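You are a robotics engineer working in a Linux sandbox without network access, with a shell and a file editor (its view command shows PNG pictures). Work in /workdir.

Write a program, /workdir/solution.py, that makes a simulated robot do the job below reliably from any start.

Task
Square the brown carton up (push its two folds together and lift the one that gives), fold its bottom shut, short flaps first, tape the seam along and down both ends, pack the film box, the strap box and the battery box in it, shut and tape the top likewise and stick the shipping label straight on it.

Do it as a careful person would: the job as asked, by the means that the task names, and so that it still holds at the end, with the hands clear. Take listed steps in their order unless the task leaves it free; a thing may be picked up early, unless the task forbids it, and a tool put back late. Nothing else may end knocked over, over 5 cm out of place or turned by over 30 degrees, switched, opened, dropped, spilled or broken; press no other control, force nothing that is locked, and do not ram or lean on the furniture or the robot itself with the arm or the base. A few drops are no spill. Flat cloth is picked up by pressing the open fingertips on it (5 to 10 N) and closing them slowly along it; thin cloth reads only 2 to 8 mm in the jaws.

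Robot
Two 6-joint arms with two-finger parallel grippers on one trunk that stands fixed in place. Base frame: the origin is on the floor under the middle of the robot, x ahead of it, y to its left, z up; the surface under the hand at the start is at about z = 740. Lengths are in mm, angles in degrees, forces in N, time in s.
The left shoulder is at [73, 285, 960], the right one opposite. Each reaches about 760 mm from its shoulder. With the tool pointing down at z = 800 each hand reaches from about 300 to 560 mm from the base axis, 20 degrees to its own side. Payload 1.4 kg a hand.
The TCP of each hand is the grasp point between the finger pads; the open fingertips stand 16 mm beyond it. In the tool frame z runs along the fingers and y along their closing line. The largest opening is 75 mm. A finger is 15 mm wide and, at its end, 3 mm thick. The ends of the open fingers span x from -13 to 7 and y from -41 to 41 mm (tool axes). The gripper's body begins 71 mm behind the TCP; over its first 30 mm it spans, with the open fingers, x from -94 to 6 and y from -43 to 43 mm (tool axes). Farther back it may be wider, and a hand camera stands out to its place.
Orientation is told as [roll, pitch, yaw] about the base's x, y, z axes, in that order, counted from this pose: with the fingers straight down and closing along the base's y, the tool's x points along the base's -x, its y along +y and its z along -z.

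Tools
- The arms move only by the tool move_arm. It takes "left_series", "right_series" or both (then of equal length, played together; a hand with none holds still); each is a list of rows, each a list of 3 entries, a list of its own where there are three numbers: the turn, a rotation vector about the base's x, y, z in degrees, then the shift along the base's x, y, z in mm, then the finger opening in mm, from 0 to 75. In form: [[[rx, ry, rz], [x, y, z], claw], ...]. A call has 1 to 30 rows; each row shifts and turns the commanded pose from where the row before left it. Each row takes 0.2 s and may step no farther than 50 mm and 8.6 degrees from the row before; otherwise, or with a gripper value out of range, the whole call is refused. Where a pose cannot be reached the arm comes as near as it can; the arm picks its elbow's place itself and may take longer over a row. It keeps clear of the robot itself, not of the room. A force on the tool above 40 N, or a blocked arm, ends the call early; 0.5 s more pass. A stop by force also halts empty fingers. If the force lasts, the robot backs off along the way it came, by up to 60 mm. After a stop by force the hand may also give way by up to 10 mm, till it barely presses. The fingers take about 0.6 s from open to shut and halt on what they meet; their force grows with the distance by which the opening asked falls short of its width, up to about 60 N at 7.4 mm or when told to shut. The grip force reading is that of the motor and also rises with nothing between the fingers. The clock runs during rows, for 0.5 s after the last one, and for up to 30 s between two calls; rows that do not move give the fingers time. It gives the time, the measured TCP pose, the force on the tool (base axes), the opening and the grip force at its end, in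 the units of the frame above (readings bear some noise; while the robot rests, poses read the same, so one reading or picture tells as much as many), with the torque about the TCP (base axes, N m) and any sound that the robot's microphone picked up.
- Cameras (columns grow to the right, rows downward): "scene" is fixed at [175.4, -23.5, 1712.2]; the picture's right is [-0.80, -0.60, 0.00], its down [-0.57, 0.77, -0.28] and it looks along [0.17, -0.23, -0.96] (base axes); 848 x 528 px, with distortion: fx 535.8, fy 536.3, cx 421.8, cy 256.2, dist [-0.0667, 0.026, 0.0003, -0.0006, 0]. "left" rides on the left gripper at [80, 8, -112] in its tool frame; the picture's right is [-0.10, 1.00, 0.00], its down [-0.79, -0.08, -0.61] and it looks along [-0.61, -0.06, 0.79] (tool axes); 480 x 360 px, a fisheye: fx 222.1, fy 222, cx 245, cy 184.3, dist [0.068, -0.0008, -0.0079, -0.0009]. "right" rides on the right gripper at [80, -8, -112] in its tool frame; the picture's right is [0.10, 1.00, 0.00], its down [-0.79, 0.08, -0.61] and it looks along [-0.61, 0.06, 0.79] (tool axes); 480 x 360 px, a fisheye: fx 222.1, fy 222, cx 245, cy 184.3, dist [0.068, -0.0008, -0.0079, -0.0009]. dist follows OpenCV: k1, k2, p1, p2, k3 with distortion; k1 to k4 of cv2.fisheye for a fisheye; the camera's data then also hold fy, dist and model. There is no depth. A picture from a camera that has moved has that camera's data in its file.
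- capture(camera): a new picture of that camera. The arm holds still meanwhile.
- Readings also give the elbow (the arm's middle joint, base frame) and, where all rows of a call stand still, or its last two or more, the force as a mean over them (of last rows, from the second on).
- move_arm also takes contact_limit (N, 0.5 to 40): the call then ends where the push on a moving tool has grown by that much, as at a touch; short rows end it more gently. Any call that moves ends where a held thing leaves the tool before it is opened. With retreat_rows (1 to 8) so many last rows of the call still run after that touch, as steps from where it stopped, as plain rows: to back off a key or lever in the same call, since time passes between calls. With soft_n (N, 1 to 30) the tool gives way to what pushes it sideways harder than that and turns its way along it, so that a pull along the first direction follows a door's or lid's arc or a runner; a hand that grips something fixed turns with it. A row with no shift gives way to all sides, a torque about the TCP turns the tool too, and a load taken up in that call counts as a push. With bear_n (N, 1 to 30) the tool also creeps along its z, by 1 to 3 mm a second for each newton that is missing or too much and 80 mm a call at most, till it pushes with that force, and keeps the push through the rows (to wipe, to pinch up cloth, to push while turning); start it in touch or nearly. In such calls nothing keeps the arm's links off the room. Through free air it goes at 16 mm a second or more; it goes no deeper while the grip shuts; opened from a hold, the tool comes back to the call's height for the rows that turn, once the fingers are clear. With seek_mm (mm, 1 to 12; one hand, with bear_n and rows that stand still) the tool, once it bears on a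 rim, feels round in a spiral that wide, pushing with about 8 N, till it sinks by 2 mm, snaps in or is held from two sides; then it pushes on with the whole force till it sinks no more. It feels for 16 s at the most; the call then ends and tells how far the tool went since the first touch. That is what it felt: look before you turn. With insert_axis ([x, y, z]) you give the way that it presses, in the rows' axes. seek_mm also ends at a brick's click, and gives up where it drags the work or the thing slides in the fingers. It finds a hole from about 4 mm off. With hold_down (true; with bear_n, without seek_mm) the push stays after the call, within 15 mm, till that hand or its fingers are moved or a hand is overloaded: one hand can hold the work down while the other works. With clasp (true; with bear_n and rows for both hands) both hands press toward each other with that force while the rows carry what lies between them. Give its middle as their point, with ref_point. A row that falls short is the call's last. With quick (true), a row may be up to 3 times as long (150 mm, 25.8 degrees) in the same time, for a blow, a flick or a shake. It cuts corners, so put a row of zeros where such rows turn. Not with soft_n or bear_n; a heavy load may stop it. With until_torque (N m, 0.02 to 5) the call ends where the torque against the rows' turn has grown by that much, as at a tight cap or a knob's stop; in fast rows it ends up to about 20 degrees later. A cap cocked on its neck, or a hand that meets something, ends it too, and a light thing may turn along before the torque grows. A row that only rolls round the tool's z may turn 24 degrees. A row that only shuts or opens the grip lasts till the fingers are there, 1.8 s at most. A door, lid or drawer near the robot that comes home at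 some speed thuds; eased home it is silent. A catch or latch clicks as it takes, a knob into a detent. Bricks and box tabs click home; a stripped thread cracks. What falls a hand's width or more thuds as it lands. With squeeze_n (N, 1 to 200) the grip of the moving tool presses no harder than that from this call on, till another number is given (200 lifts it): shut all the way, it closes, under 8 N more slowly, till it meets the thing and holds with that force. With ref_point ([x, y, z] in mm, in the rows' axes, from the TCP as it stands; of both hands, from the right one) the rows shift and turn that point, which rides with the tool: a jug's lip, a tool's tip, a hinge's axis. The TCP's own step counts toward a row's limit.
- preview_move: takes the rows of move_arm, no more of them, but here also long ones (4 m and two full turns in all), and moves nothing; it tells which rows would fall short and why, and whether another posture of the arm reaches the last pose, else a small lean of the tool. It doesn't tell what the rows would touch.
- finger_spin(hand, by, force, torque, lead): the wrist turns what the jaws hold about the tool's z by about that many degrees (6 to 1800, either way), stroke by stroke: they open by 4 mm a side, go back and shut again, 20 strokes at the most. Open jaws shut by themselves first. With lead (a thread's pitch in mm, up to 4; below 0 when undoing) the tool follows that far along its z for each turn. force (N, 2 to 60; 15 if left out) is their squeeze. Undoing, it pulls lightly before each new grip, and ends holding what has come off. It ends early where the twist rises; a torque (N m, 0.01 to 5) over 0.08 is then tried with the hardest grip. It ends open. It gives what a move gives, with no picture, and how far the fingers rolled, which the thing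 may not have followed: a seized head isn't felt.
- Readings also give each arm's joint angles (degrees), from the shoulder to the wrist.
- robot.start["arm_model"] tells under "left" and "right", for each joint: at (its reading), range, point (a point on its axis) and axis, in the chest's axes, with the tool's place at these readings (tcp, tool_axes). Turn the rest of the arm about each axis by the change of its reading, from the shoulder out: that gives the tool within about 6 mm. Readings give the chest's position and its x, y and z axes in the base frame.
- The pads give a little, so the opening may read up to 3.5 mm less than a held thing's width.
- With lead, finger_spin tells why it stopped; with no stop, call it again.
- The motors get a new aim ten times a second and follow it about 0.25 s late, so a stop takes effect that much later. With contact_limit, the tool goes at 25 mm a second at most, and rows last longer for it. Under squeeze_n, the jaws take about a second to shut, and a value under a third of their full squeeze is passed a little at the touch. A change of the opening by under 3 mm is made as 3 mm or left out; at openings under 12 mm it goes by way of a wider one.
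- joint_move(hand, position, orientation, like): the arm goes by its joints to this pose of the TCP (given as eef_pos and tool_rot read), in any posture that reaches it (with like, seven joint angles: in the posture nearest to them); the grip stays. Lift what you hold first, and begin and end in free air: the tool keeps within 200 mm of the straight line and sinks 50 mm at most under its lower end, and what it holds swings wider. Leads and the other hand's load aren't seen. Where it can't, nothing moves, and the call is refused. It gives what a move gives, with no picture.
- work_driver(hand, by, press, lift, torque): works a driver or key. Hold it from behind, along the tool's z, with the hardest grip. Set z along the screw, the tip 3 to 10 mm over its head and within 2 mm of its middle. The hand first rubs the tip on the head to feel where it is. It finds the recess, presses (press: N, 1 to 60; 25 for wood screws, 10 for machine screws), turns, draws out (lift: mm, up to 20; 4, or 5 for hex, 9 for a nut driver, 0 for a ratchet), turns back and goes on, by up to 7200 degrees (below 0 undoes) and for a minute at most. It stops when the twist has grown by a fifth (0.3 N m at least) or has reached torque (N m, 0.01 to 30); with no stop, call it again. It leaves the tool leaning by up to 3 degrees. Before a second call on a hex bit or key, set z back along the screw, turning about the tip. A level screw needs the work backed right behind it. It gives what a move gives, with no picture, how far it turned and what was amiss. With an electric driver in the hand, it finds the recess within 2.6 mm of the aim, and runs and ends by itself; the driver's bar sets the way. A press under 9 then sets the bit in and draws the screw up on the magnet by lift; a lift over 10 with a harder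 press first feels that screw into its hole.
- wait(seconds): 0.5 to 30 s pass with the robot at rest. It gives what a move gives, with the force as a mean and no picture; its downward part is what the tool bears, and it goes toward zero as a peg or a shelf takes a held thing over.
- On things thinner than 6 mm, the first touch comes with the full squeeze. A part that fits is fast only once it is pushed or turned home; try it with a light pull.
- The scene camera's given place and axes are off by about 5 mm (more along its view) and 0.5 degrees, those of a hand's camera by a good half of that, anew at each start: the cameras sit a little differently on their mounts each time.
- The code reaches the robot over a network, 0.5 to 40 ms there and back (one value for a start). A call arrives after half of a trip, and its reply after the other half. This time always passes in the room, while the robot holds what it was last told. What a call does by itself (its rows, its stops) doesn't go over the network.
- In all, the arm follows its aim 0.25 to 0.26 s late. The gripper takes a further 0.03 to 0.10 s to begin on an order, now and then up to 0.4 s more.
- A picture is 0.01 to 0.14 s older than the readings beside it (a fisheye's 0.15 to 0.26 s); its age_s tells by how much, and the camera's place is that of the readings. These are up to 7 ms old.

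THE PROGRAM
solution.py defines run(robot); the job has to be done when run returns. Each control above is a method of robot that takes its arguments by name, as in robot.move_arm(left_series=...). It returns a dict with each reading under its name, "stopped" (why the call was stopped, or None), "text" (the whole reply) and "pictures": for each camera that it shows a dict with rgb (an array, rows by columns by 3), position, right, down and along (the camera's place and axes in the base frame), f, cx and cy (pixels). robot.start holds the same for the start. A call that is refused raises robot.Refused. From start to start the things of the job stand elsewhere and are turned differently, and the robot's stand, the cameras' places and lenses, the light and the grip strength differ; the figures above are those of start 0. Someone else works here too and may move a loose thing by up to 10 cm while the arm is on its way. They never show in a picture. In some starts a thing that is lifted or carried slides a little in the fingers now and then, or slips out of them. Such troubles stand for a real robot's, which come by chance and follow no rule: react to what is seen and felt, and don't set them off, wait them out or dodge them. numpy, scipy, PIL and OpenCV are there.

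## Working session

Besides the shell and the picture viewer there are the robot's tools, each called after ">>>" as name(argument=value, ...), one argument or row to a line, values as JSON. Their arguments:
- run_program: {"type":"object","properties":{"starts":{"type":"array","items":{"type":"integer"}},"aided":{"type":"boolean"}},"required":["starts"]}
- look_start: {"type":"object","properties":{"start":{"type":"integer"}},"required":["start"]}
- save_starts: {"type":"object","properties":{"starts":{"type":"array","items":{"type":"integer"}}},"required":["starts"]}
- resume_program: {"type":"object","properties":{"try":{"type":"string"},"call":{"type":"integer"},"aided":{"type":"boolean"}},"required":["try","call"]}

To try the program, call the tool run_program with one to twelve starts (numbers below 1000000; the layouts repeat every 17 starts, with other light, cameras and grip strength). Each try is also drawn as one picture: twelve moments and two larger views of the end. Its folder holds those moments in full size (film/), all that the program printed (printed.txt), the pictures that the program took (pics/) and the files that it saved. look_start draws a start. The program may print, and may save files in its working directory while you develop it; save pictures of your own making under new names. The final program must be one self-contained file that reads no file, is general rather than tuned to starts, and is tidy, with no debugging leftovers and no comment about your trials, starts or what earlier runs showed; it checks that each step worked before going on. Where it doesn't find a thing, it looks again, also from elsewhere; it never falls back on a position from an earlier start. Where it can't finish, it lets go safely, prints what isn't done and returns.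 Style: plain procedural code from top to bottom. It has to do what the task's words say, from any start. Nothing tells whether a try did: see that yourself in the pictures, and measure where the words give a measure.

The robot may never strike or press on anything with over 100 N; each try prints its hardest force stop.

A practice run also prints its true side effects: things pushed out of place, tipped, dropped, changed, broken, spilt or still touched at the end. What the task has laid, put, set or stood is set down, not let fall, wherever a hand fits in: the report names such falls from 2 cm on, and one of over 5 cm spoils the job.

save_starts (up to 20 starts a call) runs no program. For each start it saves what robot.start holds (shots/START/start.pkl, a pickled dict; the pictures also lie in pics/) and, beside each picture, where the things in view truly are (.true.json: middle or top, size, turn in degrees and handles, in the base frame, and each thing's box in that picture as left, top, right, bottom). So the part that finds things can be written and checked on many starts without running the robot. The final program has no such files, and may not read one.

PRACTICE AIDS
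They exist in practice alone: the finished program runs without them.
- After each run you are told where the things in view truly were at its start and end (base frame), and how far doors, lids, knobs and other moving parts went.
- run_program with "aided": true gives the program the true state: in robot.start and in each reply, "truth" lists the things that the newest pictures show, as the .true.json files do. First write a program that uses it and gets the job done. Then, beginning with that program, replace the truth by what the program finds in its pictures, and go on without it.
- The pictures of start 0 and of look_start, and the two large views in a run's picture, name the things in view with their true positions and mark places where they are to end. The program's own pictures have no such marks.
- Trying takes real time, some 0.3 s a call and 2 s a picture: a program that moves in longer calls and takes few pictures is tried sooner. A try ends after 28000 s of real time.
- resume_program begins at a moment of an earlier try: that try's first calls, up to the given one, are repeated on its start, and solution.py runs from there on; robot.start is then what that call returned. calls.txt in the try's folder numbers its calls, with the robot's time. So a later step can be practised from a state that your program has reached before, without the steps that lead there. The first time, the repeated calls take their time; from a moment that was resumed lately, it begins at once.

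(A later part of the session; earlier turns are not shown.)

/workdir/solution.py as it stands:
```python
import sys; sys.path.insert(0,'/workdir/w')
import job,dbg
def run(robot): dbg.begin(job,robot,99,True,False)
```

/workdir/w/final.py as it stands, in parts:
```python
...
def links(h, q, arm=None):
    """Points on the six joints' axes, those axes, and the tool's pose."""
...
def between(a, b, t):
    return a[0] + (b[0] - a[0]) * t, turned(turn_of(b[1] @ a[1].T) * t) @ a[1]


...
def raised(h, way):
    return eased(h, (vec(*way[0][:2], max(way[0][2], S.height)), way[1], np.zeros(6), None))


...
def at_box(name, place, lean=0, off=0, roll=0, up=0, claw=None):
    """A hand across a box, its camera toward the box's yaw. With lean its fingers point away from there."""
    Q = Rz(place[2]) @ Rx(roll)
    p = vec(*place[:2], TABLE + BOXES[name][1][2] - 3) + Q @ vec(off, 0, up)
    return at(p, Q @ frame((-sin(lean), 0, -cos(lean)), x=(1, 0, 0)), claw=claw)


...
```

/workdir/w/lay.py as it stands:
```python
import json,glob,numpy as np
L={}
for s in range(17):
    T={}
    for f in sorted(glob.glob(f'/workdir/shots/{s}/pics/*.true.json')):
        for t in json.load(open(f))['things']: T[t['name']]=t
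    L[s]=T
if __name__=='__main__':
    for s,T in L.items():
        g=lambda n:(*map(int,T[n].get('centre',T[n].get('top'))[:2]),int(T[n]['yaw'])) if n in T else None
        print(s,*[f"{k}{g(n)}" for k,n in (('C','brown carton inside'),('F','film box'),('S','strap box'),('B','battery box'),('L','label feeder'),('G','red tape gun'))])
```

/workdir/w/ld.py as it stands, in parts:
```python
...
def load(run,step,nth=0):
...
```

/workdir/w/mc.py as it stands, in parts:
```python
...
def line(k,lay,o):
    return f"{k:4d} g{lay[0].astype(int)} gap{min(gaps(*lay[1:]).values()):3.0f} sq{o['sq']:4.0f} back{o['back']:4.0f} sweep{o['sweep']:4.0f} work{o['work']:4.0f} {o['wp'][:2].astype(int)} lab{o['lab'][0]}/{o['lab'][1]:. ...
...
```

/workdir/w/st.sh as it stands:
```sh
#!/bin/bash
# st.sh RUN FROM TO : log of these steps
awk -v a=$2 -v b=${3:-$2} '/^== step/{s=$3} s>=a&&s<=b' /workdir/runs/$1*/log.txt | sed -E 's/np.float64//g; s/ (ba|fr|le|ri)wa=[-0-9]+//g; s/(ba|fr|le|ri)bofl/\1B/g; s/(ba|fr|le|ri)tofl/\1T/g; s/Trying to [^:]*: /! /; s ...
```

>>> run_program(
  starts=[340,341,342,344,345,346,349,350,352,353,354,355],
  aided=true,
)

```text
start 340: the program ran to its end; ended at 1478 s after 717 calls; force stops 0; side effects: none; picture: runs/127_start340/film.png
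truly, at the start (base frame, mm): brown carton middle [317.0, -256.0, 742.0], turned -66.0 degrees; film box middle [485.0, -88.0, 759.0], turned 177.0 degrees; brown carton inside top [276.0, -274.0, 818.0], turned -66.0 degrees; strap box middle [314.0, -70.0, 760.0], turned 33.0 degrees; battery box middle [304.0, 76.0, 755.0], turned 45.0 degrees; shipping label middle [493.0, 83.0, 815.0], turned -116.0 degrees; brown carton back bottom flap middle [298.0, -429.0, 751.0], turned to 0.0 degrees (shut 90.0, open 0.0); brown carton back wall middle [379.0, -392.0, 751.0], turned to 178.0 degrees (shut 90.0, open 0.0); brown carton front bottom flap middle [236.0, -293.0, 742.0], turned to 0.0 degrees (shut 90.0, open 0.0); brown carton left bottom flap middle [225.0, -259.0, 748.0], turned to 0.0 degrees (shut 90.0, open 0.0); brown carton left wall middle [302.0, -224.0, 748.0], turned to 2.0 degrees (shut 90.0, open 0.0); label feeder middle [516.0, 72.0, 777.0], turned -116.0 degrees; brown carton left top flap middle [380.0, -189.0, 748.0], turned to 0.0 degrees (shut 90.0, open 0.0); brown carton back top flap middle [460.0, -355.0, 751.0], turned to 0.0 degrees (shut 90.0, open 0.0); brown carton front top flap middle [398.0, -219.0, 742.0], turned to 0.0 degrees (shut 90.0, open 0.0); red tape gun middle [364.0, -666.0, 769.0], turned 10.0 degrees
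truly, at the end (base frame, mm): brown carton middle [475.0, -229.0, 792.0], turned -91.0 degrees; shipping label middle [433.0, -231.0, 845.0], turned -180.0 degrees
truly, parts that move: brown carton back bottom flap turns from 90 (shut) to 0 (open) degrees: 0 at the start, -11.9 to 90 on the way, 90 at the end; brown carton back wall turns from 90 (shut) to 0 (open) degrees: 178 at the start, 45 to 178 on the way, 91.2 at the end; brown carton front bottom flap turns from 90 (shut) to 0 (open) degrees: 0 at the start, 0 to 90.3 on the way, 90 at the end; brown carton left bottom flap turns from 90 (shut) to 0 (open) degrees: 0 at the start, 0 to 155.7 on the way, 89.7 at the end; brown carton left wall turns from 90 (shut) to 0 (open) degrees: 2 at the start, 2 to 135 on the way, 88.8 at the end; brown carton left top flap turns from 90 (shut) to 0 (open) degrees: 0 at the start, 0 to 134.3 on the way, 89.8 at the end; brown carton back top flap turns from 90 (shut) to 0 (open) degrees: 0 at the start, -6.2 to 90.2 on the way, 89.9 at the end; brown carton front top flap turns from 90 (shut) to 0 (open) degrees: 0 at the start, -0.8 to 90.3 on the way, 90.1 at the end

start 341: the program ran to its end; ended at 1480 s after 707 calls; force stops 0; side effects: none; picture: runs/127_start341/film.png
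truly, at the start (base frame, mm): brown carton middle [489.0, -273.0, 742.0], turned -110.0 degrees; film box middle [607.0, -103.0, 759.0], turned -176.0 degrees; brown carton inside top [447.0, -258.0, 818.0], turned -110.0 degrees; strap box middle [463.0, -73.0, 760.0], turned 5.0 degrees; battery box middle [518.0, 119.0, 755.0], turned 5.0 degrees; shipping label middle [705.0, 29.0, 815.0], turned -98.0 degrees; brown carton front bottom flap middle [406.0, -243.0, 742.0], turned to 0.0 degrees (shut 90.0, open 0.0); brown carton left bottom flap middle [421.0, -211.0, 748.0], turned to 0.0 degrees (shut 90.0, open 0.0); brown carton back bottom flap middle [355.0, -384.0, 751.0], turned to 0.0 degrees (shut 90.0, open 0.0); brown carton right bottom flap middle [347.0, -418.0, 744.0], turned to -0.0 degrees (shut 90.0, open 0.0); brown carton left wall middle [501.0, -240.0, 748.0], turned to 2.0 degrees (shut 90.0, open 0.0); brown carton back wall middle [439.0, -414.0, 751.0], turned to 178.0 degrees (shut 90.0, open 0.0); brown carton left top flap middle [581.0, -269.0, 748.0], turned to 0.0 degrees (shut 90.0, open 0.0); brown carton front top flap middle [573.0, -303.0, 742.0], turned to 0.0 degrees (shut 90.0, open 0.0); brown carton back top flap middle [522.0, -444.0, 751.0], turned to 0.0 degrees (shut 90.0, open 0.0)
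truly, at the end (base frame, mm): brown carton middle [496.0, -182.0, 792.0], turned -89.0 degrees; shipping label middle [448.0, -181.0, 845.0], turned -180.0 degrees
truly, parts that move: brown carton front bottom flap turns from 90 (shut) to 0 (open) degrees: 0 at the start, 0 to 90.4 on the way, 89.9 at the end; brown carton left bottom flap turns from 90 (shut) to 0 (open) degrees: 0 at the start, 0 to 156.5 on the way, 89.7 at the end; brown carton back bottom flap turns from 90 (shut) to 0 (open) degrees: 0 at the start, -19.1 to 90 on the way, 90 at the end; brown carton right bottom flap turns from 90 (shut) to 0 (open) degrees: -0 at the start, -0 to 160.5 on the way, 89.7 at the end; brown carton left wall turns from 90 (shut) to 0 (open) degrees: 2 at the start, 2 to 135 on the way, 89 at the end; brown carton back wall turns from 90 (shut) to 0 (open) degrees: 178 at the start, 45 to 178 on the way, 91 at the end; brown carton left top flap turns from 90 (shut) to 0 (open) degrees: 0 at the start, 0 to 134.3 on the way, 89.9 at the end; brown carton front top flap turns from 90 (shut) to 0 (open) degrees: 0 at the start, -0.1 to 90.3 on the way, 90.2 at the end

start 342: the program ran to its end; ended at 1492 s after 716 calls; force stops 0; side effects: none; picture: runs/127_start342/film.png
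truly, at the start (base frame, mm): brown carton middle [450.0, -255.0, 742.0], turned -90.0 degrees; film box middle [575.0, -94.0, 759.0], turned 159.0 degrees; brown carton inside top [405.0, -255.0, 818.0], turned -90.0 degrees; strap box middle [371.0, -16.0, 760.0], turned -1.0 degrees; battery box middle [455.0, 103.0, 755.0], turned -18.0 degrees; shipping label middle [555.0, 50.0, 815.0], turned -90.0 degrees; brown carton left bottom flap middle [365.0, -220.0, 748.0], turned to 0.0 degrees (shut 90.0, open 0.0); brown carton front bottom flap middle [361.0, -255.0, 742.0], turned to 0.0 degrees (shut 90.0, open 0.0); brown carton left wall middle [450.0, -220.0, 748.0], turned to 2.0 degrees (shut 90.0, open 0.0); brown carton back bottom flap middle [361.0, -405.0, 751.0], turned to 0.0 degrees (shut 90.0, open 0.0); brown carton left top flap middle [535.0, -220.0, 748.0], turned to 0.0 degrees (shut 90.0, open 0.0); brown carton back wall middle [450.0, -405.0, 751.0], turned to 178.0 degrees (shut 90.0, open 0.0); brown carton front top flap middle [539.0, -255.0, 742.0], turned to 0.0 degrees (shut 90.0, open 0.0); brown carton back top flap middle [539.0, -405.0, 751.0], turned to 0.0 degrees (shut 90.0, open 0.0); label feeder middle [581.0, 50.0, 777.0], turned -90.0 degrees
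truly, at the end (base frame, mm): brown carton middle [470.0, -185.0, 792.0], turned -89.0 degrees; shipping label middle [434.0, -192.0, 845.0], turned -178.0 degrees
truly, parts that move: brown carton left bottom flap turns from 90 (shut) to 0 (open) degrees: 0 at the start, 0 to 156.4 on the way, 89.7 at the end; brown carton front bottom flap turns from 90 (shut) to 0 (open) degrees: 0 at the start, 0 to 90.3 on the way, 89.9 at the end; brown carton left wall turns from 90 (shut) to 0 (open) degrees: 2 at the start, 2 to 135 on the way, 89 at the end; brown carton back bottom flap turns from 90 (shut) to 0 (open) degrees: 0 at the start, -14.2 to 90 on the way, 90 at the end; brown carton left top flap turns from 90 (shut) to 0 (open) degrees: 0 at the start, 0 to 132.5 on the way, 89.9 at the end; brown carton back wall turns from 90 (shut) to 0 (open) degrees: 178 at the start, 45 to 178 on the way, 91 at the end; brown carton front top flap turns from 90 (shut) to 0 (open) degrees: 0 at the start, -2 to 90.3 on the way, 90.2 at the end; brown carton back top flap turns from 90 (shut) to 0 (open) degrees: 0 at the start, -4.8 to 90.3 on the way, 89.8 at the end

start 344: the program ran to its end; ended at 1566 s after 742 calls; force stops 0; side effects: none; picture: runs/127_start344/film.png
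truly, at the start (base frame, mm): film box middle [505.0, 111.0, 759.0], turned 12.0 degrees; brown carton inside top [385.0, -95.0, 818.0], turned -87.0 degrees; strap box middle [359.0, 144.0, 760.0], turned 35.0 degrees; battery box middle [299.0, 252.0, 755.0], turned -76.0 degrees; shipping label middle [504.0, 303.0, 815.0], turned -73.0 degrees; brown carton left bottom flap middle [343.0, -62.0, 748.0], turned to 0.0 degrees (shut 90.0, open 0.0); brown carton front bottom flap middle [340.0, -97.0, 742.0], turned to 0.0 degrees (shut 90.0, open 0.0); brown carton left wall middle [427.0, -57.0, 748.0], turned to 2.0 degrees (shut 90.0, open 0.0); brown carton back bottom flap middle [349.0, -247.0, 751.0], turned to 0.0 degrees (shut 90.0, open 0.0); label feeder middle [528.0, 310.0, 777.0], turned -73.0 degrees; brown carton left top flap middle [512.0, -53.0, 748.0], turned to 0.0 degrees (shut 90.0, open 0.0); brown carton back wall middle [437.0, -242.0, 751.0], turned to 178.0 degrees (shut 90.0, open 0.0); brown carton front top flap middle [518.0, -87.0, 742.0], turned to 0.0 degrees (shut 90.0, open 0.0); brown carton back top flap middle [526.0, -237.0, 751.0], turned to 0.0 degrees (shut 90.0, open 0.0)
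truly, at the end (base frame, mm): brown carton middle [494.0, -187.0, 792.0], turned -89.0 degrees; shipping label middle [447.0, -194.0, 845.0], turned -178.0 degrees
truly, parts that move: brown carton left bottom flap turns from 90 (shut) to 0 (open) degrees: 0 at the start, 0 to 154.3 on the way, 89.7 at the end; brown carton front bottom flap turns from 90 (shut) to 0 (open) degrees: 0 at the start, -1.5 to 90.3 on the way, 90 at the end; brown carton left wall turns from 90 (shut) to 0 (open) degrees: 2 at the start, 2 to 135 on the way, 88.9 at the end; brown carton back bottom flap turns from 90 (shut) to 0 (open) degrees: 0 at the start, -11.3 to 89.9 on the way, 89.9 at the end; brown carton left top flap turns from 90 (shut) to 0 (open) degrees: 0 at the start, -1.2 to 132.3 on the way, 89.9 at the end; brown carton back wall turns from 90 (shut) to 0 (open) degrees: 178 at the start, 45 to 178 on the way, 91.1 at the end; brown carton front top flap turns from 90 (shut) to 0 (open) degrees: 0 at the start, -0.5 to 90.3 on the way, 90.2 at the end; brown carton back top flap turns from 90 (shut) to 0 (open) degrees: 0 at the start, -4.5 to 90 on the way, 89.7 at the end

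start 345: the program ran to its end; ended at 1664 s after 800 calls; force stops 0; side effects: none; picture: runs/127_start345/film.png
truly, at the start (base frame, mm): brown carton middle [360.0, -220.0, 742.0], turned -78.0 degrees; film box middle [563.0, -100.0, 759.0], turned -13.0 degrees; brown carton inside top [316.0, -230.0, 818.0], turned -78.0 degrees; strap box middle [355.0, -21.0, 760.0], turned -143.0 degrees; battery box middle [267.0, 148.0, 755.0], turned -52.0 degrees; shipping label middle [496.0, 157.0, 815.0], turned -104.0 degrees; brown carton left bottom flap middle [270.0, -204.0, 748.0], turned to 0.0 degrees (shut 90.0, open 0.0); brown carton left wall middle [353.0, -186.0, 748.0], turned to 2.0 degrees (shut 90.0, open 0.0); brown carton front bottom flap middle [273.0, -239.0, 742.0], turned to 0.0 degrees (shut 90.0, open 0.0); brown carton left top flap middle [436.0, -168.0, 748.0], turned to 0.0 degrees (shut 90.0, open 0.0); brown carton front top flap middle [447.0, -202.0, 742.0], turned to 0.0 degrees (shut 90.0, open 0.0); brown carton back wall middle [392.0, -367.0, 751.0], turned to 178.0 degrees (shut 90.0, open 0.0); brown carton back bottom flap middle [305.0, -385.0, 751.0], turned to 0.0 degrees (shut 90.0, open 0.0); brown carton back top flap middle [478.0, -348.0, 751.0], turned to 0.0 degrees (shut 90.0, open 0.0); label feeder middle [521.0, 151.0, 777.0], turned -104.0 degrees; red tape gun middle [414.0, -616.0, 769.0], turned 10.0 degrees
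truly, at the end (base frame, mm): brown carton middle [498.0, -174.0, 792.0], turned -85.0 degrees; shipping label middle [450.0, -182.0, 845.0], turned -175.0 degrees
truly, parts that move: brown carton left bottom flap turns from 90 (shut) to 0 (open) degrees: 0 at the start, 0 to 156.4 on the way, 89.7 at the end; brown carton left wall turns from 90 (shut) to 0 (open) degrees: 2 at the start, 2 to 135 on the way, 89 at the end; brown carton front bottom flap turns from 90 (shut) to 0 (open) degrees: 0 at the start, 0 to 90.4 on the way, 90 at the end; brown carton left top flap turns from 90 (shut) to 0 (open) degrees: 0 at the start, -1.6 to 132.4 on the way, 89.9 at the end; brown carton front top flap turns from 90 (shut) to 0 (open) degrees: 0 at the start, 0 to 90.3 on the way, 90.2 at the end; brown carton back wall turns from 90 (shut) to 0 (open) degrees: 178 at the start, 45 to 178 on the way, 91 at the end; brown carton back bottom flap turns from 90 (shut) to 0 (open) degrees: 0 at the start, -14.9 to 90.2 on the way, 90 at the end; brown carton back top flap turns from 90 (shut) to 0 (open) degrees: 0 at the start, -4.1 to 90.2 on the way, 89.9 at the end

start 346: the program ran to its end; ended at 1602 s after 757 calls; force stops 0; side effects: none; picture: runs/127_start346/film.png
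truly, at the start (base frame, mm): film box middle [585.0, -34.0, 759.0], turned -140.0 degrees; brown carton inside top [355.0, -205.0, 818.0], turned -90.0 degrees; strap box middle [379.0, -10.0, 760.0], turned -82.0 degrees; battery box middle [251.0, 42.0, 755.0], turned 142.0 degrees; shipping label middle [505.0, 100.0, 815.0], turned -90.0 degrees; brown carton front bottom flap middle [311.0, -205.0, 742.0], turned to 0.0 degrees (shut 90.0, open 0.0); brown carton left bottom flap middle [315.0, -170.0, 748.0], turned to 0.0 degrees (shut 90.0, open 0.0); brown carton back bottom flap middle [311.0, -355.0, 751.0], turned to 0.0 degrees (shut 90.0, open 0.0); brown carton left wall middle [400.0, -170.0, 748.0], turned to 2.0 degrees (shut 90.0, open 0.0); brown carton back wall middle [400.0, -355.0, 751.0], turned to 178.0 degrees (shut 90.0, open 0.0); brown carton left top flap middle [485.0, -170.0, 748.0], turned to 0.0 degrees (shut 90.0, open 0.0); brown carton front top flap middle [489.0, -205.0, 742.0], turned to 0.0 degrees (shut 90.0, open 0.0); brown carton back top flap middle [489.0, -355.0, 751.0], turned to 0.0 degrees (shut 90.0, open 0.0); label feeder middle [531.0, 100.0, 777.0], turned -90.0 degrees
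truly, at the end (base frame, mm): brown carton middle [502.0, -202.0, 792.0], turned -88.0 degrees; shipping label middle [464.0, -205.0, 845.0], turned -178.0 degrees
truly, parts that move: brown carton front bottom flap turns from 90 (shut) to 0 (open) degrees: 0 at the start, 0 to 90.3 on the way, 89.9 at the end; brown carton left bottom flap turns from 90 (shut) to 0 (open) degrees: 0 at the start, 0 to 156.2 on the way, 89.7 at the end; brown carton back bottom flap turns from 90 (shut) to 0 (open) degrees: 0 at the start, -14.8 to 89.9 on the way, 89.9 at the end; brown carton left wall turns from 90 (shut) to 0 (open) degrees: 2 at the start, 2 to 135 on the way, 89 at the end; brown carton back wall turns from 90 (shut) to 0 (open) degrees: 178 at the start, 45 to 178 on the way, 91 at the end; brown carton left top flap turns from 90 (shut) to 0 (open) degrees: 0 at the start, 0 to 132.5 on the way, 89.9 at the end; brown carton front top flap turns from 90 (shut) to 0 (open) degrees: 0 at the start, 0 to 90.3 on the way, 90.2 at the end; brown carton back top flap turns from 90 (shut) to 0 (open) degrees: 0 at the start, -3.9 to 89.8 on the way, 89.4 at the end

start 349: the program ran to its end; ended at 1487 s after 704 calls; force stops 0; side effects: none; picture: runs/127_start349/film.png
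truly, at the start (base frame, mm): brown carton middle [290.0, -83.0, 742.0], turned -90.0 degrees; film box middle [482.0, 106.0, 759.0], turned 173.0 degrees; brown carton inside top [245.0, -83.0, 818.0], turned -90.0 degrees; strap box middle [348.0, 175.0, 760.0], turned 11.0 degrees; battery box middle [359.0, 276.0, 755.0], turned -166.0 degrees; shipping label middle [459.0, 227.0, 815.0], turned -96.0 degrees; label feeder middle [485.0, 224.0, 777.0], turned -96.0 degrees; brown carton left wall middle [290.0, -48.0, 748.0], turned to 2.0 degrees (shut 90.0, open 0.0); brown carton left bottom flap middle [205.0, -48.0, 748.0], turned to 0.0 degrees (shut 90.0, open 0.0); brown carton front bottom flap middle [201.0, -83.0, 742.0], turned to 0.0 degrees (shut 90.0, open 0.0); brown carton left top flap middle [375.0, -48.0, 748.0], turned to 0.0 degrees (shut 90.0, open 0.0); brown carton front top flap middle [379.0, -83.0, 742.0], turned to 0.0 degrees (shut 90.0, open 0.0); brown carton back wall middle [290.0, -233.0, 751.0], turned to 178.0 degrees (shut 90.0, open 0.0); brown carton back bottom flap middle [202.0, -233.0, 751.0], turned to 0.0 degrees (shut 90.0, open 0.0); brown carton back top flap middle [379.0, -233.0, 751.0], turned to 0.0 degrees (shut 90.0, open 0.0)
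truly, at the end (base frame, mm): brown carton middle [472.0, -182.0, 792.0], turned -87.0 degrees; shipping label middle [428.0, -187.0, 845.0], turned -177.0 degrees
truly, parts that move: brown carton left wall turns from 90 (shut) to 0 (open) degrees: 2 at the start, 2 to 135 on the way, 88.9 at the end; brown carton left bottom flap turns from 90 (shut) to 0 (open) degrees: 0 at the start, 0 to 154.5 on the way, 89.8 at the end; brown carton front bottom flap turns from 90 (shut) to 0 (open) degrees: 0 at the start, -1.5 to 90.3 on the way, 90 at the end; brown carton left top flap turns from 90 (shut) to 0 (open) degrees: 0 at the start, 0 to 132.3 on the way, 89.8 at the end; brown carton front top flap turns from 90 (shut) to 0 (open) degrees: 0 at the start, -0.2 to 90.3 on the way, 90.1 at the end; brown carton back wall turns from 90 (shut) to 0 (open) degrees: 178 at the start, 45 to 178 on the way, 91.1 at the end; brown carton back bottom flap turns from 90 (shut) to 0 (open) degrees: 0 at the start, -13.5 to 90.2 on the way, 90 at the end; brown carton back top flap turns from 90 (shut) to 0 (open) degrees: 0 at the start, -3 to 90.3 on the way, 89.9 at the end

start 350: the program ran to its end; ended at 1540 s after 745 calls; force stops 0; side effects: none; picture: runs/127_start350/film.png
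truly, at the start (base frame, mm): film box middle [609.0, -36.0, 759.0], turned 20.0 degrees; brown carton inside top [502.0, -240.0, 818.0], turned -102.0 degrees; strap box middle [468.0, -23.0, 760.0], turned 150.0 degrees; battery box middle [440.0, 110.0, 755.0], turned 75.0 degrees; shipping label middle [615.0, 176.0, 815.0], turned -117.0 degrees; brown carton front bottom flap middle [459.0, -231.0, 742.0], turned to 0.0 degrees (shut 90.0, open 0.0); brown carton left bottom flap middle [470.0, -198.0, 748.0], turned to 0.0 degrees (shut 90.0, open 0.0); brown carton back bottom flap middle [428.0, -378.0, 751.0], turned to 0.0 degrees (shut 90.0, open 0.0); brown carton right bottom flap middle [424.0, -413.0, 744.0], turned to -0.0 degrees (shut 90.0, open 0.0); brown carton left wall middle [553.0, -215.0, 748.0], turned to 2.0 degrees (shut 90.0, open 0.0); brown carton back wall middle [515.0, -396.0, 751.0], turned to 178.0 degrees (shut 90.0, open 0.0); label feeder middle [638.0, 164.0, 777.0], turned -117.0 degrees; brown carton left top flap middle [636.0, -233.0, 748.0], turned to 0.0 degrees (shut 90.0, open 0.0); brown carton front top flap middle [633.0, -268.0, 742.0], turned to 0.0 degrees (shut 90.0, open 0.0); brown carton back top flap middle [601.0, -415.0, 751.0], turned to 0.0 degrees (shut 90.0, open 0.0)
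truly, at the end (base frame, mm): brown carton middle [504.0, -176.0, 792.0], turned -86.0 degrees; shipping label middle [458.0, -180.0, 845.0], turned -174.0 degrees
truly, parts that move: brown carton front bottom flap turns from 90 (shut) to 0 (open) degrees: 0 at the start, 0 to 90.3 on the way, 90 at the end; brown carton left bottom flap turns from 90 (shut) to 0 (open) degrees: 0 at the start, 0 to 156.7 on the way, 89.7 at the end; brown carton back bottom flap turns from 90 (shut) to 0 (open) degrees: 0 at the start, -9.1 to 90 on the way, 90 at the end; brown carton right bottom flap turns from 90 (shut) to 0 (open) degrees: -0 at the start, -0 to 157.8 on the way, 89.7 at the end; brown carton left wall turns from 90 (shut) to 0 (open) degrees: 2 at the start, 2 to 135 on the way, 89 at the end; brown carton back wall turns from 90 (shut) to 0 (open) degrees: 178 at the start, 45 to 178 on the way, 91 at the end; brown carton left top flap turns from 90 (shut) to 0 (open) degrees: 0 at the start, 0 to 132.3 on the way, 89.9 at the end; brown carton front top flap turns from 90 (shut) to 0 (open) degrees: 0 at the start, -0.2 to 90.3 on the way, 90.2 at the end

start 352: the program ran to its end; ended at 1407 s after 687 calls; force stops 0; side effects: none; picture: runs/127_start352/film.png
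truly, at the start (base frame, mm): brown carton middle [387.0, -296.0, 742.0], turned -107.0 degrees; film box middle [430.0, -77.0, 759.0], turned -96.0 degrees; brown carton inside top [345.0, -283.0, 818.0], turned -107.0 degrees; strap box middle [286.0, -63.0, 760.0], turned 106.0 degrees; battery box middle [329.0, 142.0, 755.0], turned -158.0 degrees; shipping label middle [528.0, 50.0, 815.0], turned -89.0 degrees; brown carton front bottom flap middle [303.0, -270.0, 742.0], turned to 0.0 degrees (shut 90.0, open 0.0); brown carton left bottom flap middle [317.0, -238.0, 748.0], turned to 0.0 degrees (shut 90.0, open 0.0); brown carton back bottom flap middle [258.0, -413.0, 751.0], turned to 0.0 degrees (shut 90.0, open 0.0); brown carton left wall middle [398.0, -263.0, 748.0], turned to 2.0 degrees (shut 90.0, open 0.0); brown carton back wall middle [343.0, -439.0, 751.0], turned to 178.0 degrees (shut 90.0, open 0.0); brown carton front top flap middle [472.0, -323.0, 742.0], turned to 0.0 degrees (shut 90.0, open 0.0); brown carton left top flap middle [479.0, -288.0, 748.0], turned to 0.0 degrees (shut 90.0, open 0.0); brown carton back top flap middle [427.0, -466.0, 751.0], turned to 0.0 degrees (shut 90.0, open 0.0); red tape gun middle [414.0, -666.0, 769.0], turned 10.0 degrees; label feeder middle [554.0, 50.0, 777.0], turned -89.0 degrees
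truly, at the end (base frame, mm): brown carton middle [500.0, -187.0, 792.0], turned -86.0 degrees; shipping label middle [454.0, -188.0, 845.0], turned -176.0 degrees
truly, parts that move: brown carton front bottom flap turns from 90 (shut) to 0 (open) degrees: 0 at the start, 0 to 90.4 on the way, 90 at the end; brown carton left bottom flap turns from 90 (shut) to 0 (open) degrees: 0 at the start, 0 to 161.6 on the way, 89.7 at the end; brown carton back bottom flap turns from 90 (shut) to 0 (open) degrees: 0 at the start, -22.2 to 90.1 on the way, 90 at the end; brown carton left wall turns from 90 (shut) to 0 (open) degrees: 2 at the start, 2 to 135 on the way, 89 at the end; brown carton back wall turns from 90 (shut) to 0 (open) degrees: 178 at the start, 45 to 178 on the way, 91 at the end; brown carton front top flap turns from 90 (shut) to 0 (open) degrees: 0 at the start, -0.2 to 90.3 on the way, 90.2 at the end; brown carton left top flap turns from 90 (shut) to 0 (open) degrees: 0 at the start, -0.2 to 132.4 on the way, 89.8 at the end; brown carton back top flap turns from 90 (shut) to 0 (open) degrees: 0 at the start, -3.9 to 90 on the way, 89.7 at the end

start 353: the program ran to its end; ended at 1569 s after 761 calls; force stops 0; side effects: none; picture: runs/127_start353/film.png
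truly, at the start (base frame, mm): brown carton middle [575.0, -266.0, 742.0], turned -114.0 degrees; film box middle [681.0, -52.0, 759.0], turned -22.0 degrees; brown carton inside top [534.0, -248.0, 818.0], turned -114.0 degrees; strap box middle [413.0, -71.0, 760.0], turned -21.0 degrees; battery box middle [387.0, 47.0, 755.0], turned 114.0 degrees; shipping label middle [513.0, 119.0, 815.0], turned -69.0 degrees; brown carton back bottom flap middle [434.0, -368.0, 751.0], turned to 0.0 degrees (shut 90.0, open 0.0); brown carton right bottom flap middle [423.0, -402.0, 744.0], turned to -0.0 degrees (shut 90.0, open 0.0); brown carton front bottom flap middle [494.0, -231.0, 742.0], turned to 0.0 degrees (shut 90.0, open 0.0); label feeder middle [537.0, 128.0, 777.0], turned -69.0 degrees; brown carton back wall middle [515.0, -403.0, 751.0], turned to 178.0 degrees (shut 90.0, open 0.0); brown carton left bottom flap middle [511.0, -200.0, 748.0], turned to 0.0 degrees (shut 90.0, open 0.0); brown carton left wall middle [589.0, -234.0, 748.0], turned to 2.0 degrees (shut 90.0, open 0.0); brown carton back top flap middle [596.0, -439.0, 751.0], turned to 0.0 degrees (shut 90.0, open 0.0); brown carton front top flap middle [656.0, -302.0, 742.0], turned to 0.0 degrees (shut 90.0, open 0.0); brown carton left top flap middle [667.0, -268.0, 748.0], turned to 0.0 degrees (shut 90.0, open 0.0)
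truly, at the end (base frame, mm): brown carton middle [500.0, -192.0, 792.0], turned -89.0 degrees; shipping label middle [454.0, -195.0, 845.0], turned 180.0 degrees
truly, parts that move: brown carton back bottom flap turns from 90 (shut) to 0 (open) degrees: 0 at the start, -18.8 to 90 on the way, 90 at the end; brown carton right bottom flap turns from 90 (shut) to 0 (open) degrees: -0 at the start, -0 to 160.3 on the way, 90.3 at the end; brown carton front bottom flap turns from 90 (shut) to 0 (open) degrees: 0 at the start, 0 to 90.3 on the way, 90 at the end; brown carton back wall turns from 90 (shut) to 0 (open) degrees: 178 at the start, 45 to 178 on the way, 91 at the end; brown carton left bottom flap turns from 90 (shut) to 0 (open) degrees: 0 at the start, 0 to 150.9 on the way, 89.7 at the end; brown carton left wall turns from 90 (shut) to 0 (open) degrees: 2 at the start, 2 to 135 on the way, 89 at the end; brown carton back top flap turns from 90 (shut) to 0 (open) degrees: 0 at the start, -4 to 90.3 on the way, 90 at the end; brown carton front top flap turns from 90 (shut) to 0 (open) degrees: 0 at the start, -0.7 to 90.3 on the way, 90.2 at the end

start 354: the program ran to its end; ended at 1694 s after 807 calls; force stops 0; side effects: none; picture: runs/127_start354/film.png
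truly, at the start (base frame, mm): brown carton middle [274.0, -119.0, 742.0], turned -89.0 degrees; film box middle [427.0, 43.0, 759.0], turned -26.0 degrees; brown carton inside top [229.0, -120.0, 818.0], turned -89.0 degrees; strap box middle [277.0, 97.0, 760.0], turned -101.0 degrees; battery box middle [266.0, 263.0, 755.0], turned 172.0 degrees; shipping label middle [428.0, 264.0, 815.0], turned -116.0 degrees; brown carton left wall middle [273.0, -84.0, 748.0], turned to 2.0 degrees (shut 90.0, open 0.0); brown carton left top flap middle [358.0, -82.0, 748.0], turned to 0.0 degrees (shut 90.0, open 0.0); brown carton front top flap middle [363.0, -117.0, 742.0], turned to 0.0 degrees (shut 90.0, open 0.0); brown carton left bottom flap middle [188.0, -86.0, 748.0], turned to 0.0 degrees (shut 90.0, open 0.0); brown carton front bottom flap middle [185.0, -121.0, 742.0], turned to 0.0 degrees (shut 90.0, open 0.0); brown carton back wall middle [278.0, -269.0, 751.0], turned to 178.0 degrees (shut 90.0, open 0.0); brown carton back top flap middle [367.0, -266.0, 751.0], turned to 0.0 degrees (shut 90.0, open 0.0); brown carton back bottom flap middle [189.0, -271.0, 751.0], turned to 0.0 degrees (shut 90.0, open 0.0); label feeder middle [451.0, 252.0, 777.0], turned -116.0 degrees; carton leaflet middle [663.0, -126.0, 873.0], turned -102.0 degrees
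truly, at the end (base frame, mm): brown carton middle [464.0, -180.0, 792.0], turned -88.0 degrees; shipping label middle [424.0, -185.0, 845.0], turned -178.0 degrees
truly, parts that move: brown carton left wall turns from 90 (shut) to 0 (open) degrees: 2 at the start, 2 to 135 on the way, 88.9 at the end; brown carton left top flap turns from 90 (shut) to 0 (open) degrees: 0 at the start, 0 to 132.4 on the way, 89.8 at the end; brown carton front top flap turns from 90 (shut) to 0 (open) degrees: 0 at the start, -1.6 to 90.3 on the way, 90.1 at the end; brown carton left bottom flap turns from 90 (shut) to 0 (open) degrees: 0 at the start, 0 to 155.7 on the way, 89.7 at the end; brown carton front bottom flap turns from 90 (shut) to 0 (open) degrees: 0 at the start, -0.3 to 90.4 on the way, 90 at the end; brown carton back wall turns from 90 (shut) to 0 (open) degrees: 178 at the start, 45 to 178 on the way, 91.1 at the end; brown carton back top flap turns from 90 (shut) to 0 (open) degrees: 0 at the start, -5.8 to 90.1 on the way, 89.9 at the end; brown carton back bottom flap turns from 90 (shut) to 0 (open) degrees: 0 at the start, -12.3 to 90 on the way, 90 at the end

start 355: the program ran to its end; ended at 1505 s after 732 calls; force stops 0; side effects: none; picture: runs/127_start355/film.png
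truly, at the start (base frame, mm): film box middle [684.0, 59.0, 759.0], turned 25.0 degrees; brown carton inside top [466.0, -91.0, 818.0], turned -99.0 degrees; strap box middle [438.0, 132.0, 760.0], turned -30.0 degrees; battery box middle [488.0, 291.0, 755.0], turned -56.0 degrees; shipping label middle [651.0, 192.0, 815.0], turned -80.0 degrees; brown carton front bottom flap middle [422.0, -84.0, 742.0], turned to 0.0 degrees (shut 90.0, open 0.0); brown carton back bottom flap middle [398.0, -232.0, 751.0], turned to 0.0 degrees (shut 90.0, open 0.0); brown carton left bottom flap middle [432.0, -50.0, 748.0], turned to 0.0 degrees (shut 90.0, open 0.0); brown carton back wall middle [486.0, -246.0, 751.0], turned to 178.0 degrees (shut 90.0, open 0.0); brown carton left wall middle [516.0, -64.0, 748.0], turned to 2.0 degrees (shut 90.0, open 0.0); brown carton front top flap middle [598.0, -113.0, 742.0], turned to 0.0 degrees (shut 90.0, open 0.0); brown carton left top flap middle [599.0, -77.0, 748.0], turned to 0.0 degrees (shut 90.0, open 0.0); brown carton back top flap middle [574.0, -261.0, 751.0], turned to 0.0 degrees (shut 90.0, open 0.0); label feeder middle [676.0, 196.0, 777.0], turned -80.0 degrees
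truly, at the end (base frame, mm): brown carton middle [512.0, -184.0, 792.0], turned -90.0 degrees; shipping label middle [477.0, -195.0, 845.0], turned -178.0 degrees
truly, parts that move: brown carton front bottom flap turns from 90 (shut) to 0 (open) degrees: 0 at the start, 0 to 90.4 on the way, 90.1 at the end; brown carton back bottom flap turns from 90 (shut) to 0 (open) degrees: 0 at the start, -19.3 to 90.1 on the way, 89.9 at the end; brown carton left bottom flap turns from 90 (shut) to 0 (open) degrees: 0 at the start, 0 to 159 on the way, 89.7 at the end; brown carton back wall turns from 90 (shut) to 0 (open) degrees: 178 at the start, 45 to 178 on the way, 91.1 at the end; brown carton left wall turns from 90 (shut) to 0 (open) degrees: 2 at the start, 2 to 135 on the way, 88.9 at the end; brown carton front top flap turns from 90 (shut) to 0 (open) degrees: 0 at the start, 0 to 90.3 on the way, 90.2 at the end; brown carton left top flap turns from 90 (shut) to 0 (open) degrees: 0 at the start, 0 to 132.3 on the way, 89.9 at the end; brown carton back top flap turns from 90 (shut) to 0 (open) degrees: 0 at the start, -3.1 to 90.3 on the way, 89.8 at the end
```

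```bash
cd /workdir/w; cp sol_v10.py /workdir/solution.py; python3 sum.py 127; cat mc100.txt; ls mc_*.pkl; pgrep -f mc.py | wc -l
```

```text
340(L0): [12@388] R-reach DONE
341(L1): DONE
342(L2): DONE
344(L4): [14@421] R-slip DONE
345(L5): [7@200] R-slip !tape gun slipped out DONE
346(L6): [12@351] L-slip DONE
349(L9): DONE
350(L10): DONE
352(L12): DONE
353(L13): [19@516] !carton moved DONE
354(L14): [13@366] R-blocked !film box not in fingers [22@622] R-slip DONE
355(L15): DONE
mc_0.pkl
3
```

```bash
cd /workdir; ls runs/127_start355/ runs/127_start355/pics | head -20; python3 - <<'X'
import cv2,numpy as np,glob
# best views of the leaflet: hand cameras in the survey
im=cv2.imread('/workdir/runs/126_start304/film/11_1510s.png');print(im.shape)
X
ls /workdir/shots/3/pics /workdir/shots/14/pics
```

```text
runs/127_start355/:
D.pkl
calls.txt
film
film.png
log.txt
pics
printed.txt
s01_135.png
s02_see.png
s03_see.png
s04_stand.png
s05_see.png
s06_see.png
s07_arc.png
s08_short.png
s09_rest.png
s10_see.png
s11_down.png
s12_let go.png
(400, 640, 3)
/workdir/shots/14/pics:
000_left.json
000_left.png
000_left.true.json
000_right.json
000_right.png
000_right.true.json
000_scene.json
000_scene.png
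000_scene.true.json

/workdir/shots/3/pics:
000_left.json
000_left.png
000_left.true.json
000_right.json
000_right.png
000_right.true.json
000_scene.json
000_scene.png
000_scene.true.json
```

```bash
cd /workdir; python3 - <<'X'
import cv2,numpy as np,glob
def avg(d):
    fs=sorted(glob.glob(d+'/pics/*scene.png'))[-14:]
    return np.median([cv2.imread(f) for f in fs],axis=0).astype(np.uint8)
a=avg('runs/126_start304');print(a.shape)
cv2.imwrite('w/a.png',cv2.resize(a[0:int(a.shape[0]*.58),int(a.shape[1]*.55):],None,fx=3.2,fy=3.2,interpolation=cv2.INTER_LANCZOS4))
X
```

```text
(528, 848, 3)
```

View /workdir/w/a.png

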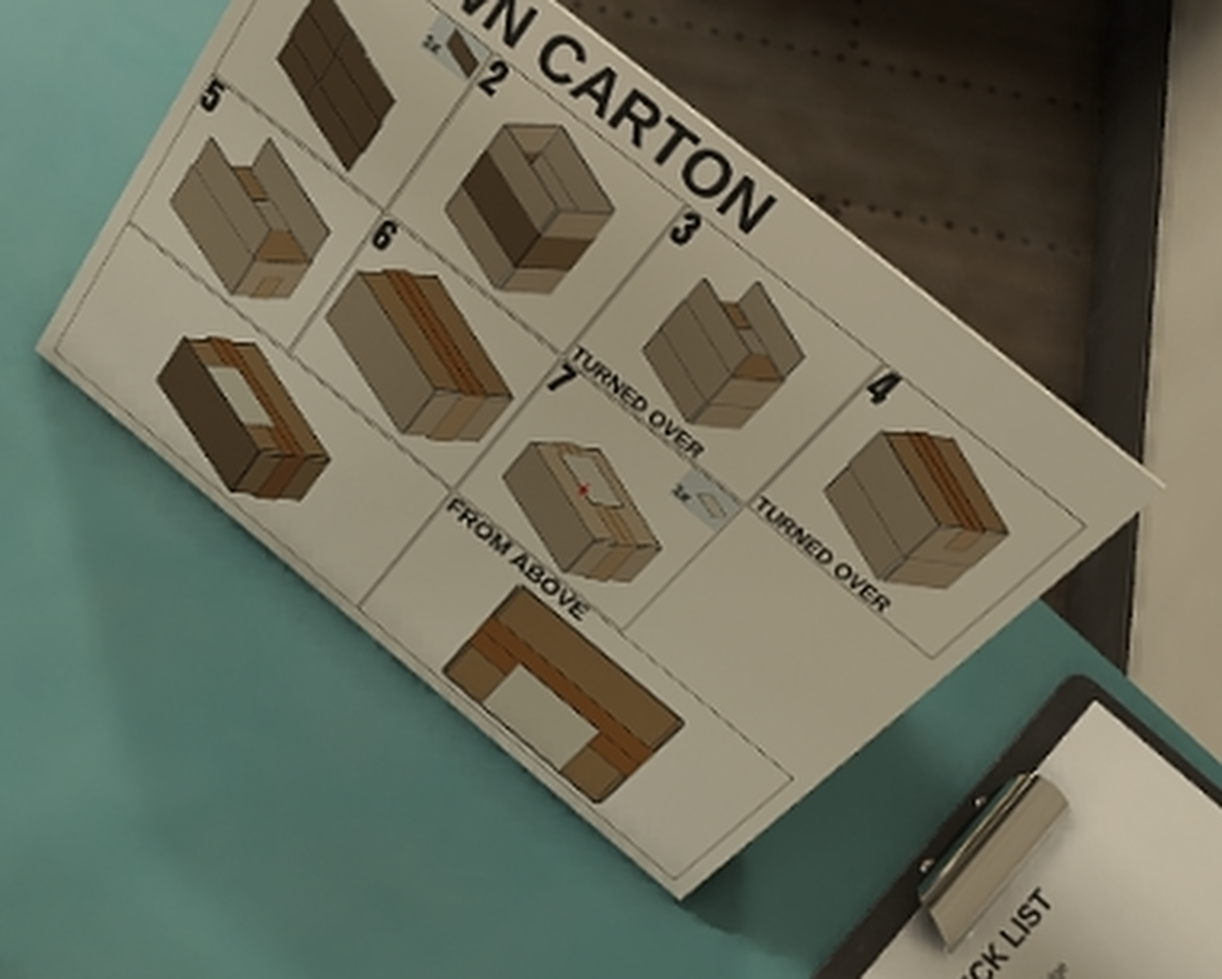

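```bash
cd /workdir/w; N=36 W=170 ./st.sh 127_start354 13 13 | cut -c1-190; echo; N=30 W=170 ./st.sh 127_start353 19 19 | cut -c1-150 | head -16; ls mc_*.pkl
```

```text
== step 13 call 366 t 751.4
  scene [404 -171 0] q0.87 standing  [315 -176 792] 90.0 90
  see film box scene [440 66 -16] q0.82  true [427 66 759] -18.0
 direct film box 22 180 (0, -8, -12)
  see film box right [445 73 -18] q0.79  true [427 66 759] -18.0
 r tip[463 79 771] err[10 5 12][1 -2 0] F[0 -1 2] w74.9
 r tip[440 67 737] err[-16 -14 -22][-4 4 0] F[0 0 2] w74.9
 r tip[450 66 810] err[-1 2 1][0 0 0] F[0 1 -2] w57.2
STOP row 6 (right hand): the arm was blocked
! an arm was stopped on its way.
  scene [403 -175 -1] q0.88 standing  [314 -179 792] 89.0 90
  see film box right [482 -216 71] q0.00  true [435 61 759] -18.0
   berth [442 -176 89]
  see film box scene [448 60 -16] q0.83  true [435 61 759] -18.0
 direct film box 17 180 (0, -8, -12)
  see film box right [453 69 -17] q0.78  true [435 61 759] -18.0
 r tip[466 69 765] err[4 -1 5][0 -1 0] F[4 1 4] w75.0
! the film box is not in the fingers.
  scene [403 -175 -1] q0.87 standing  [314 -179 792] 89.0 90
  see film box right [482 -216 107] q0.00  true [369 22 759] -19.0
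   berth [442 -176 89]
  see film box scene [381 21 -17] q0.85  true [369 22 759] -19.0
 direct film box 13 180 (0, -8, 0)
  see film box right [382 25 -19] q0.78  true [369 22 759] -19.0
 r tip[392 20 758] err[2 -2 -1][-1 -1 0] F[1 1 3] w74.5
 r tip[388 21 805] err[-1 -2 -4][-1 0 0] F[-1 0 -5] w55.5
   bare 0.014 0.024
 r tip[439 -178 770] err[1 0 -3][1 0 0] F[1 0 2] w55.5
    in  baB=90 baT=-1 frB=90 leB=90 riB=90 riT=2 [314 -183 792] 87.0 90

== step 19 call 516 t 1060.9
  scene [436 -192 5] q0.82 standing  [365 -203 792] 95.0 90
  see tape gun right [512 -666 12] q0.77  true [513 -668 769] 11.0
 r tip[457 -696 749] err[-3 -1 -5][0 0 0] F[0 -3 5] w21.9
 l tip[429 -118 853] err[0 -1 1][1 -1 1] F[0 2 12] w62.1
    hold  baB=90 baT=82 frB=90 frT=83 leB=90 leT=89 riT=89 [365 -203 792] 95.0 90
 roller [7 -97 15] [-3 0 7] 21.9 1 left [-1 -2 -4] 38
 roller [7 42 17] [-3 -4 0] 21.9 4 left [0 -2 -4] 10
    taped  baB=90 baT=90 frB=90 frT=90 leT=90 riT=90 [365 -203 792] 95.0 90
heard ['heard: rip', 'heard: rip, rip, rip', 'heard: snap']
   bare 0.034 0.072
! the carton has moved.
  see tape gun scene [509 -662 12] q0.82  
  scene [436 -189 4] q0.71 standing  [365 -203 792] 95.0 90
  see tape gun right [511 -666 12] q0.78  true [513 -668 769] 11.0
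 r tip[457 -697 752] err[-3 -3 -2][0 0 0] F[-1 1 4] w21.9
mc_0.pkl
```

```bash
cd /workdir/runs/127_start354; sed -n 372,386p calls.txt | cut -c1-220; ls film; ls pics | awk -F_ '$1>=366 && $1<=395' | head -30 | tr '\n' ' '
```

```text
372 769.7 s move_arm
373 770.6 s move_arm
374 773.0 s move_arm
375 774.1 s move_arm
376 774.1 s capture
377 776.1 s move_arm
378 778.1 s move_arm
379 779.6 s move_arm
380 781.4 s move_arm
381 783.6 s move_arm
382 784.3 s joint_move
383 785.1 s joint_move
384 786.1 s move_arm
385 786.9 s move_arm
386 789.4 s move_arm
00_0s.png
01_633s.png
02_853s.png
03_1040s.png
04_1112s.png
05_1241s.png
06_1286s.png
07_1381s.png
08_1486s.png
09_1573s.png
10_1598s.png
11_1694s.png
368_scene.json 368_scene.png 374_scene.json 374_scene.png 375_scene.json 375_scene.png 376_scene.json 376_scene.png 381_right.json 381_right.png 388_scene.json 388_scene.png 391_scene.json 391_scene.png 
```

```bash
cd /workdir/w; cat ld.py; cat > t90.py <<'X'
from ld import *
load('127_start354',13)
S.things['film box']=vec(445,73,-18);S.carton=vec(404,-171,0)
a=at_box('film box',S.things['film box']+Rz(-18)@vec(0,8,180),0,-8,-12,50)
b=raised('right',a)
print(S.height,S.things)
for t in np.linspace(0,1,7):
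    p,R=between(a,b,t);q,m=ik('right',p,R);P=links('right',q)[0]
    print(I(p),I(q),round(m,1),'elbow',I(P[2]),'knuckle',I(P[3]),'wrist',I(P[4]),'cam',I(p+R@vec(80,0,-112)),'body',I(p+R@vec(-94,0,-88)))
X
python3 t90.py
```

```text
import re,os,pickle,glob
from job import *
def load(run,step,nth=0):
    t=open('/workdir/runs/'+run+'/log.txt').read()
    call,tm=re.findall(r'== step %d call (\d+) t ([\d.]+)'%step,t)[nth]
    mt=os.path.getmtime('/workdir/runs/'+run+'/log.txt')
    for f in sorted(glob.glob('st3/'+tm+'_*'),key=lambda f:abs(os.path.getmtime(f)-mt)):
        n,c,st=pickle.load(open(f,'rb'))
        if n==step and c==int(call):
            S.__dict__.update(st);S.edges=st['edges'] if 'edges' in st else vec(S.edge,S.edge+695,-900,420);return True
    return False
1010 {'label': array([440., 265., -26.]), 'tape gun': array([ 375. , -505. ,   11.5]), 'film box': array([445.,  73., -18.]), 'battery box': array([277. , 263. ,  -6.7])}
[452 68 824] [37 75 22 77 83 51] 0.9 elbow [273 -136 1027] knuckle [472 15 1059] wrist [483 22 987] cam [369 71 933] body [536 22 910]
[452 68 855] [37 66 34 71 83 51] 6.2 elbow [261 -145 1069] knuckle [462 6 1089] wrist [476 15 1017] cam [364 67 961] body [532 18 943]
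[452 68 886] [37 60 39 69 82 51] 10.0 elbow [251 -153 1094] knuckle [452 -3 1117] wrist [469 9 1046] cam [360 62 988] body [528 15 975]
[452 68 917] [37 55 42 67 82 51] 12.4 elbow [241 -161 1113] knuckle [442 -12 1145] wrist [463 3 1076] cam [355 58 1015] body [524 11 1007]
[452 68 948] [37 51 43 67 82 51] 13.4 elbow [232 -168 1127] knuckle [432 -20 1172] wrist [456 -4 1104] cam [351 55 1041] body [521 8 1038]
[452 68 979] [36 48 43 67 81 51] 13.0 elbow [225 -174 1138] knuckle [422 -29 1198] wrist [449 -10 1132] cam [347 51 1067] body [517 4 1070]
[452 68 1010] [36 45 41 68 81 51] 11.4 elbow [219 -179 1146] knuckle [413 -37 1224] wrist [443 -16 1160] cam [344 48 1093] body [513 0 1101]
```

```bash
cd /workdir/w; for i in $(seq 56); do [ -f mc_100.pkl ] && break; sleep 10; done; ls mc_*.pkl
```

```text
mc_0.pkl
mc_100.pkl
```

```bash
cd /workdir/w; cat > mcs.py <<'X'
from mc import *
import re
R=pickle.load(open(sys.argv[1],'rb'))
bad=0
for k,lay,o in R:
    pk=' '.join(o['pack']);low=min([int(x) for x in re.findall(r'[LR](-?\d+)',pk)]+[99])
    if o['sq']<-8 or o['back']<8 or o['work']<0 or o['lab'][1]<5 or 'FAIL' in pk or low<5: bad+=1;print(line(k,lay,o))
print(bad,'of',len(R))
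for n in ('sq','back','sweep','work'): print(n,np.percentile([o[n] for k,l,o in R],(0,2,5,10,25,50)).round())
X
python3 mcs.py mc_100.pkl
```

```text
 102 g[ 464 -666] gap 40 sq   8 back  31 sweep  21 work  10 [ 410 -230] lab39/-22 s:D24 f:R14,D27 b:D30
 107 g[ 364 -516] gap 47 sq  -8 back   2 sweep   5 work  10 [ 400 -180] lab15/15 s:D9 f:L24,D30 b:L24,D26
 113 g[ 414 -666] gap 31 sq  -1 back  20 sweep  15 work  10 [ 430 -320] lab15/1 s:D30 f:D26 b:D30
 114 g[ 364 -516] gap 38 sq  12 back  50 sweep  31 work  10 [ 400 -180] lab39/-32 f:D26 s:L23,D30 b:aside,L-0,D30
 117 g[ 364 -466] gap 30 sq -15 back  51 sweep   6 work  10 [ 400 -180] lab15/15 s:D30 f:L24,D26 b:L13,D17
 120 g[ 414 -466] gap 33 sq -10 back  35 sweep   7 work  10 [ 430 -180] lab18/15 s:L25,D30 f:L25,D26 b:L24,D26
 121 g[ 414 -516] gap 34 sq -10 back  14 sweep   9 work  10 [ 430 -190] lab15/13 f:L25,D30 s:L25,D26 b:L25,D26
 134 g[ 514 -466] gap 45 sq  12 back  77 sweep  40 work  10 [ 430 -180] lab15/15 f:L24,D26 s:aside,FAIL-99 b:L23,D26
 144 g[ 414 -516] gap 37 sq -10 back  21 sweep   9 work  10 [ 430 -180] lab24/15 f:D9 s:L25,D26 b:L24,D26
 146 g[ 564 -466] gap 26 sq  12 back  83 sweep  29 work  10 [ 445 -180] lab15/15 f:L24,D26 s:aside,FAIL-99 b:L23,D26
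 150 g[ 464 -666] gap 20 sq  12 back  29 sweep  19 work  10 [ 420 -290] lab15/-20 s:D30 f:L23,D30 b:D26
 157 g[ 364 -616] gap 17 sq  -3 back   2 sweep  17 work  10 [ 400 -270] lab36/15 s:D30 f:D29 b:R24,D26
 161 g[ 564 -566] gap 39 sq  12 back  36 sweep  40 work  10 [ 445 -180] lab15/15 s:L25,D26 f:aside,FAIL-99 b:L24,D26
 171 g[ 514 -666] gap 29 sq  12 back  42 sweep  38 work  10 [ 430 -200] lab15/-45 s:L25,D25 f:aside,R6,D23 b:L25,D26
 174 g[ 414 -466] gap 19 sq  -1 back  54 sweep  27 work  10 [ 430 -180] lab24/14 s:L25,D26 f:L24,D26 b:aside,L4,D26
 181 g[ 514 -516] gap 35 sq  12 back  44 sweep  35 work  10 [ 430 -180] lab15/13 s:D26 f:aside,FAIL-99 b:L23,D30
 188 g[ 464 -666] gap 20 sq  -8 back  14 sweep   0 work  10 [ 410 -260] lab15/-4 s:D21 f:D8 b:L14,D26
 192 g[ 564 -516] gap 44 sq  12 back  72 sweep  37 work  10 [ 445 -180] lab15/15 s:L24,D26 f:aside,FAIL-99 b:L24,D26
 195 g[ 414 -666] gap 27 sq   4 back  37 sweep   5 work  10 [ 430 -300] lab15/-35 s:D30 f:L25,D30 b:R23,D30
 204 g[ 514 -566] gap 25 sq  12 back  22 sweep  25 work  10 [ 430 -180] lab15/13 s:D30 f:aside,FAIL-99 b:L24,D30
 221 g[ 414 -566] gap 24 sq -10 back  29 sweep   0 work  10 [ 410 -220] lab18/13 s:D26 f:L21,D24 b:D26
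 230 g[ 464 -666] gap 45 sq -11 back  28 sweep   0 work   9 [ 400 -270] lab15/15 s:D26 f:R20,D22 b:D30
 239 g[ 564 -666] gap 34 sq  12 back  36 sweep  27 work  10 [ 445 -250] lab15/-17 s:L25,D27 f:aside,R-1,D12 b:D26
23 of 140
sq [-15. -10.  -8.  -3.   6.  12.]
back [ 2. 14. 21. 24. 31. 44.]
sweep [ 0.  0.  0.  6. 17. 24.]
work [ 9. 10. 10. 10. 10. 10.]
```

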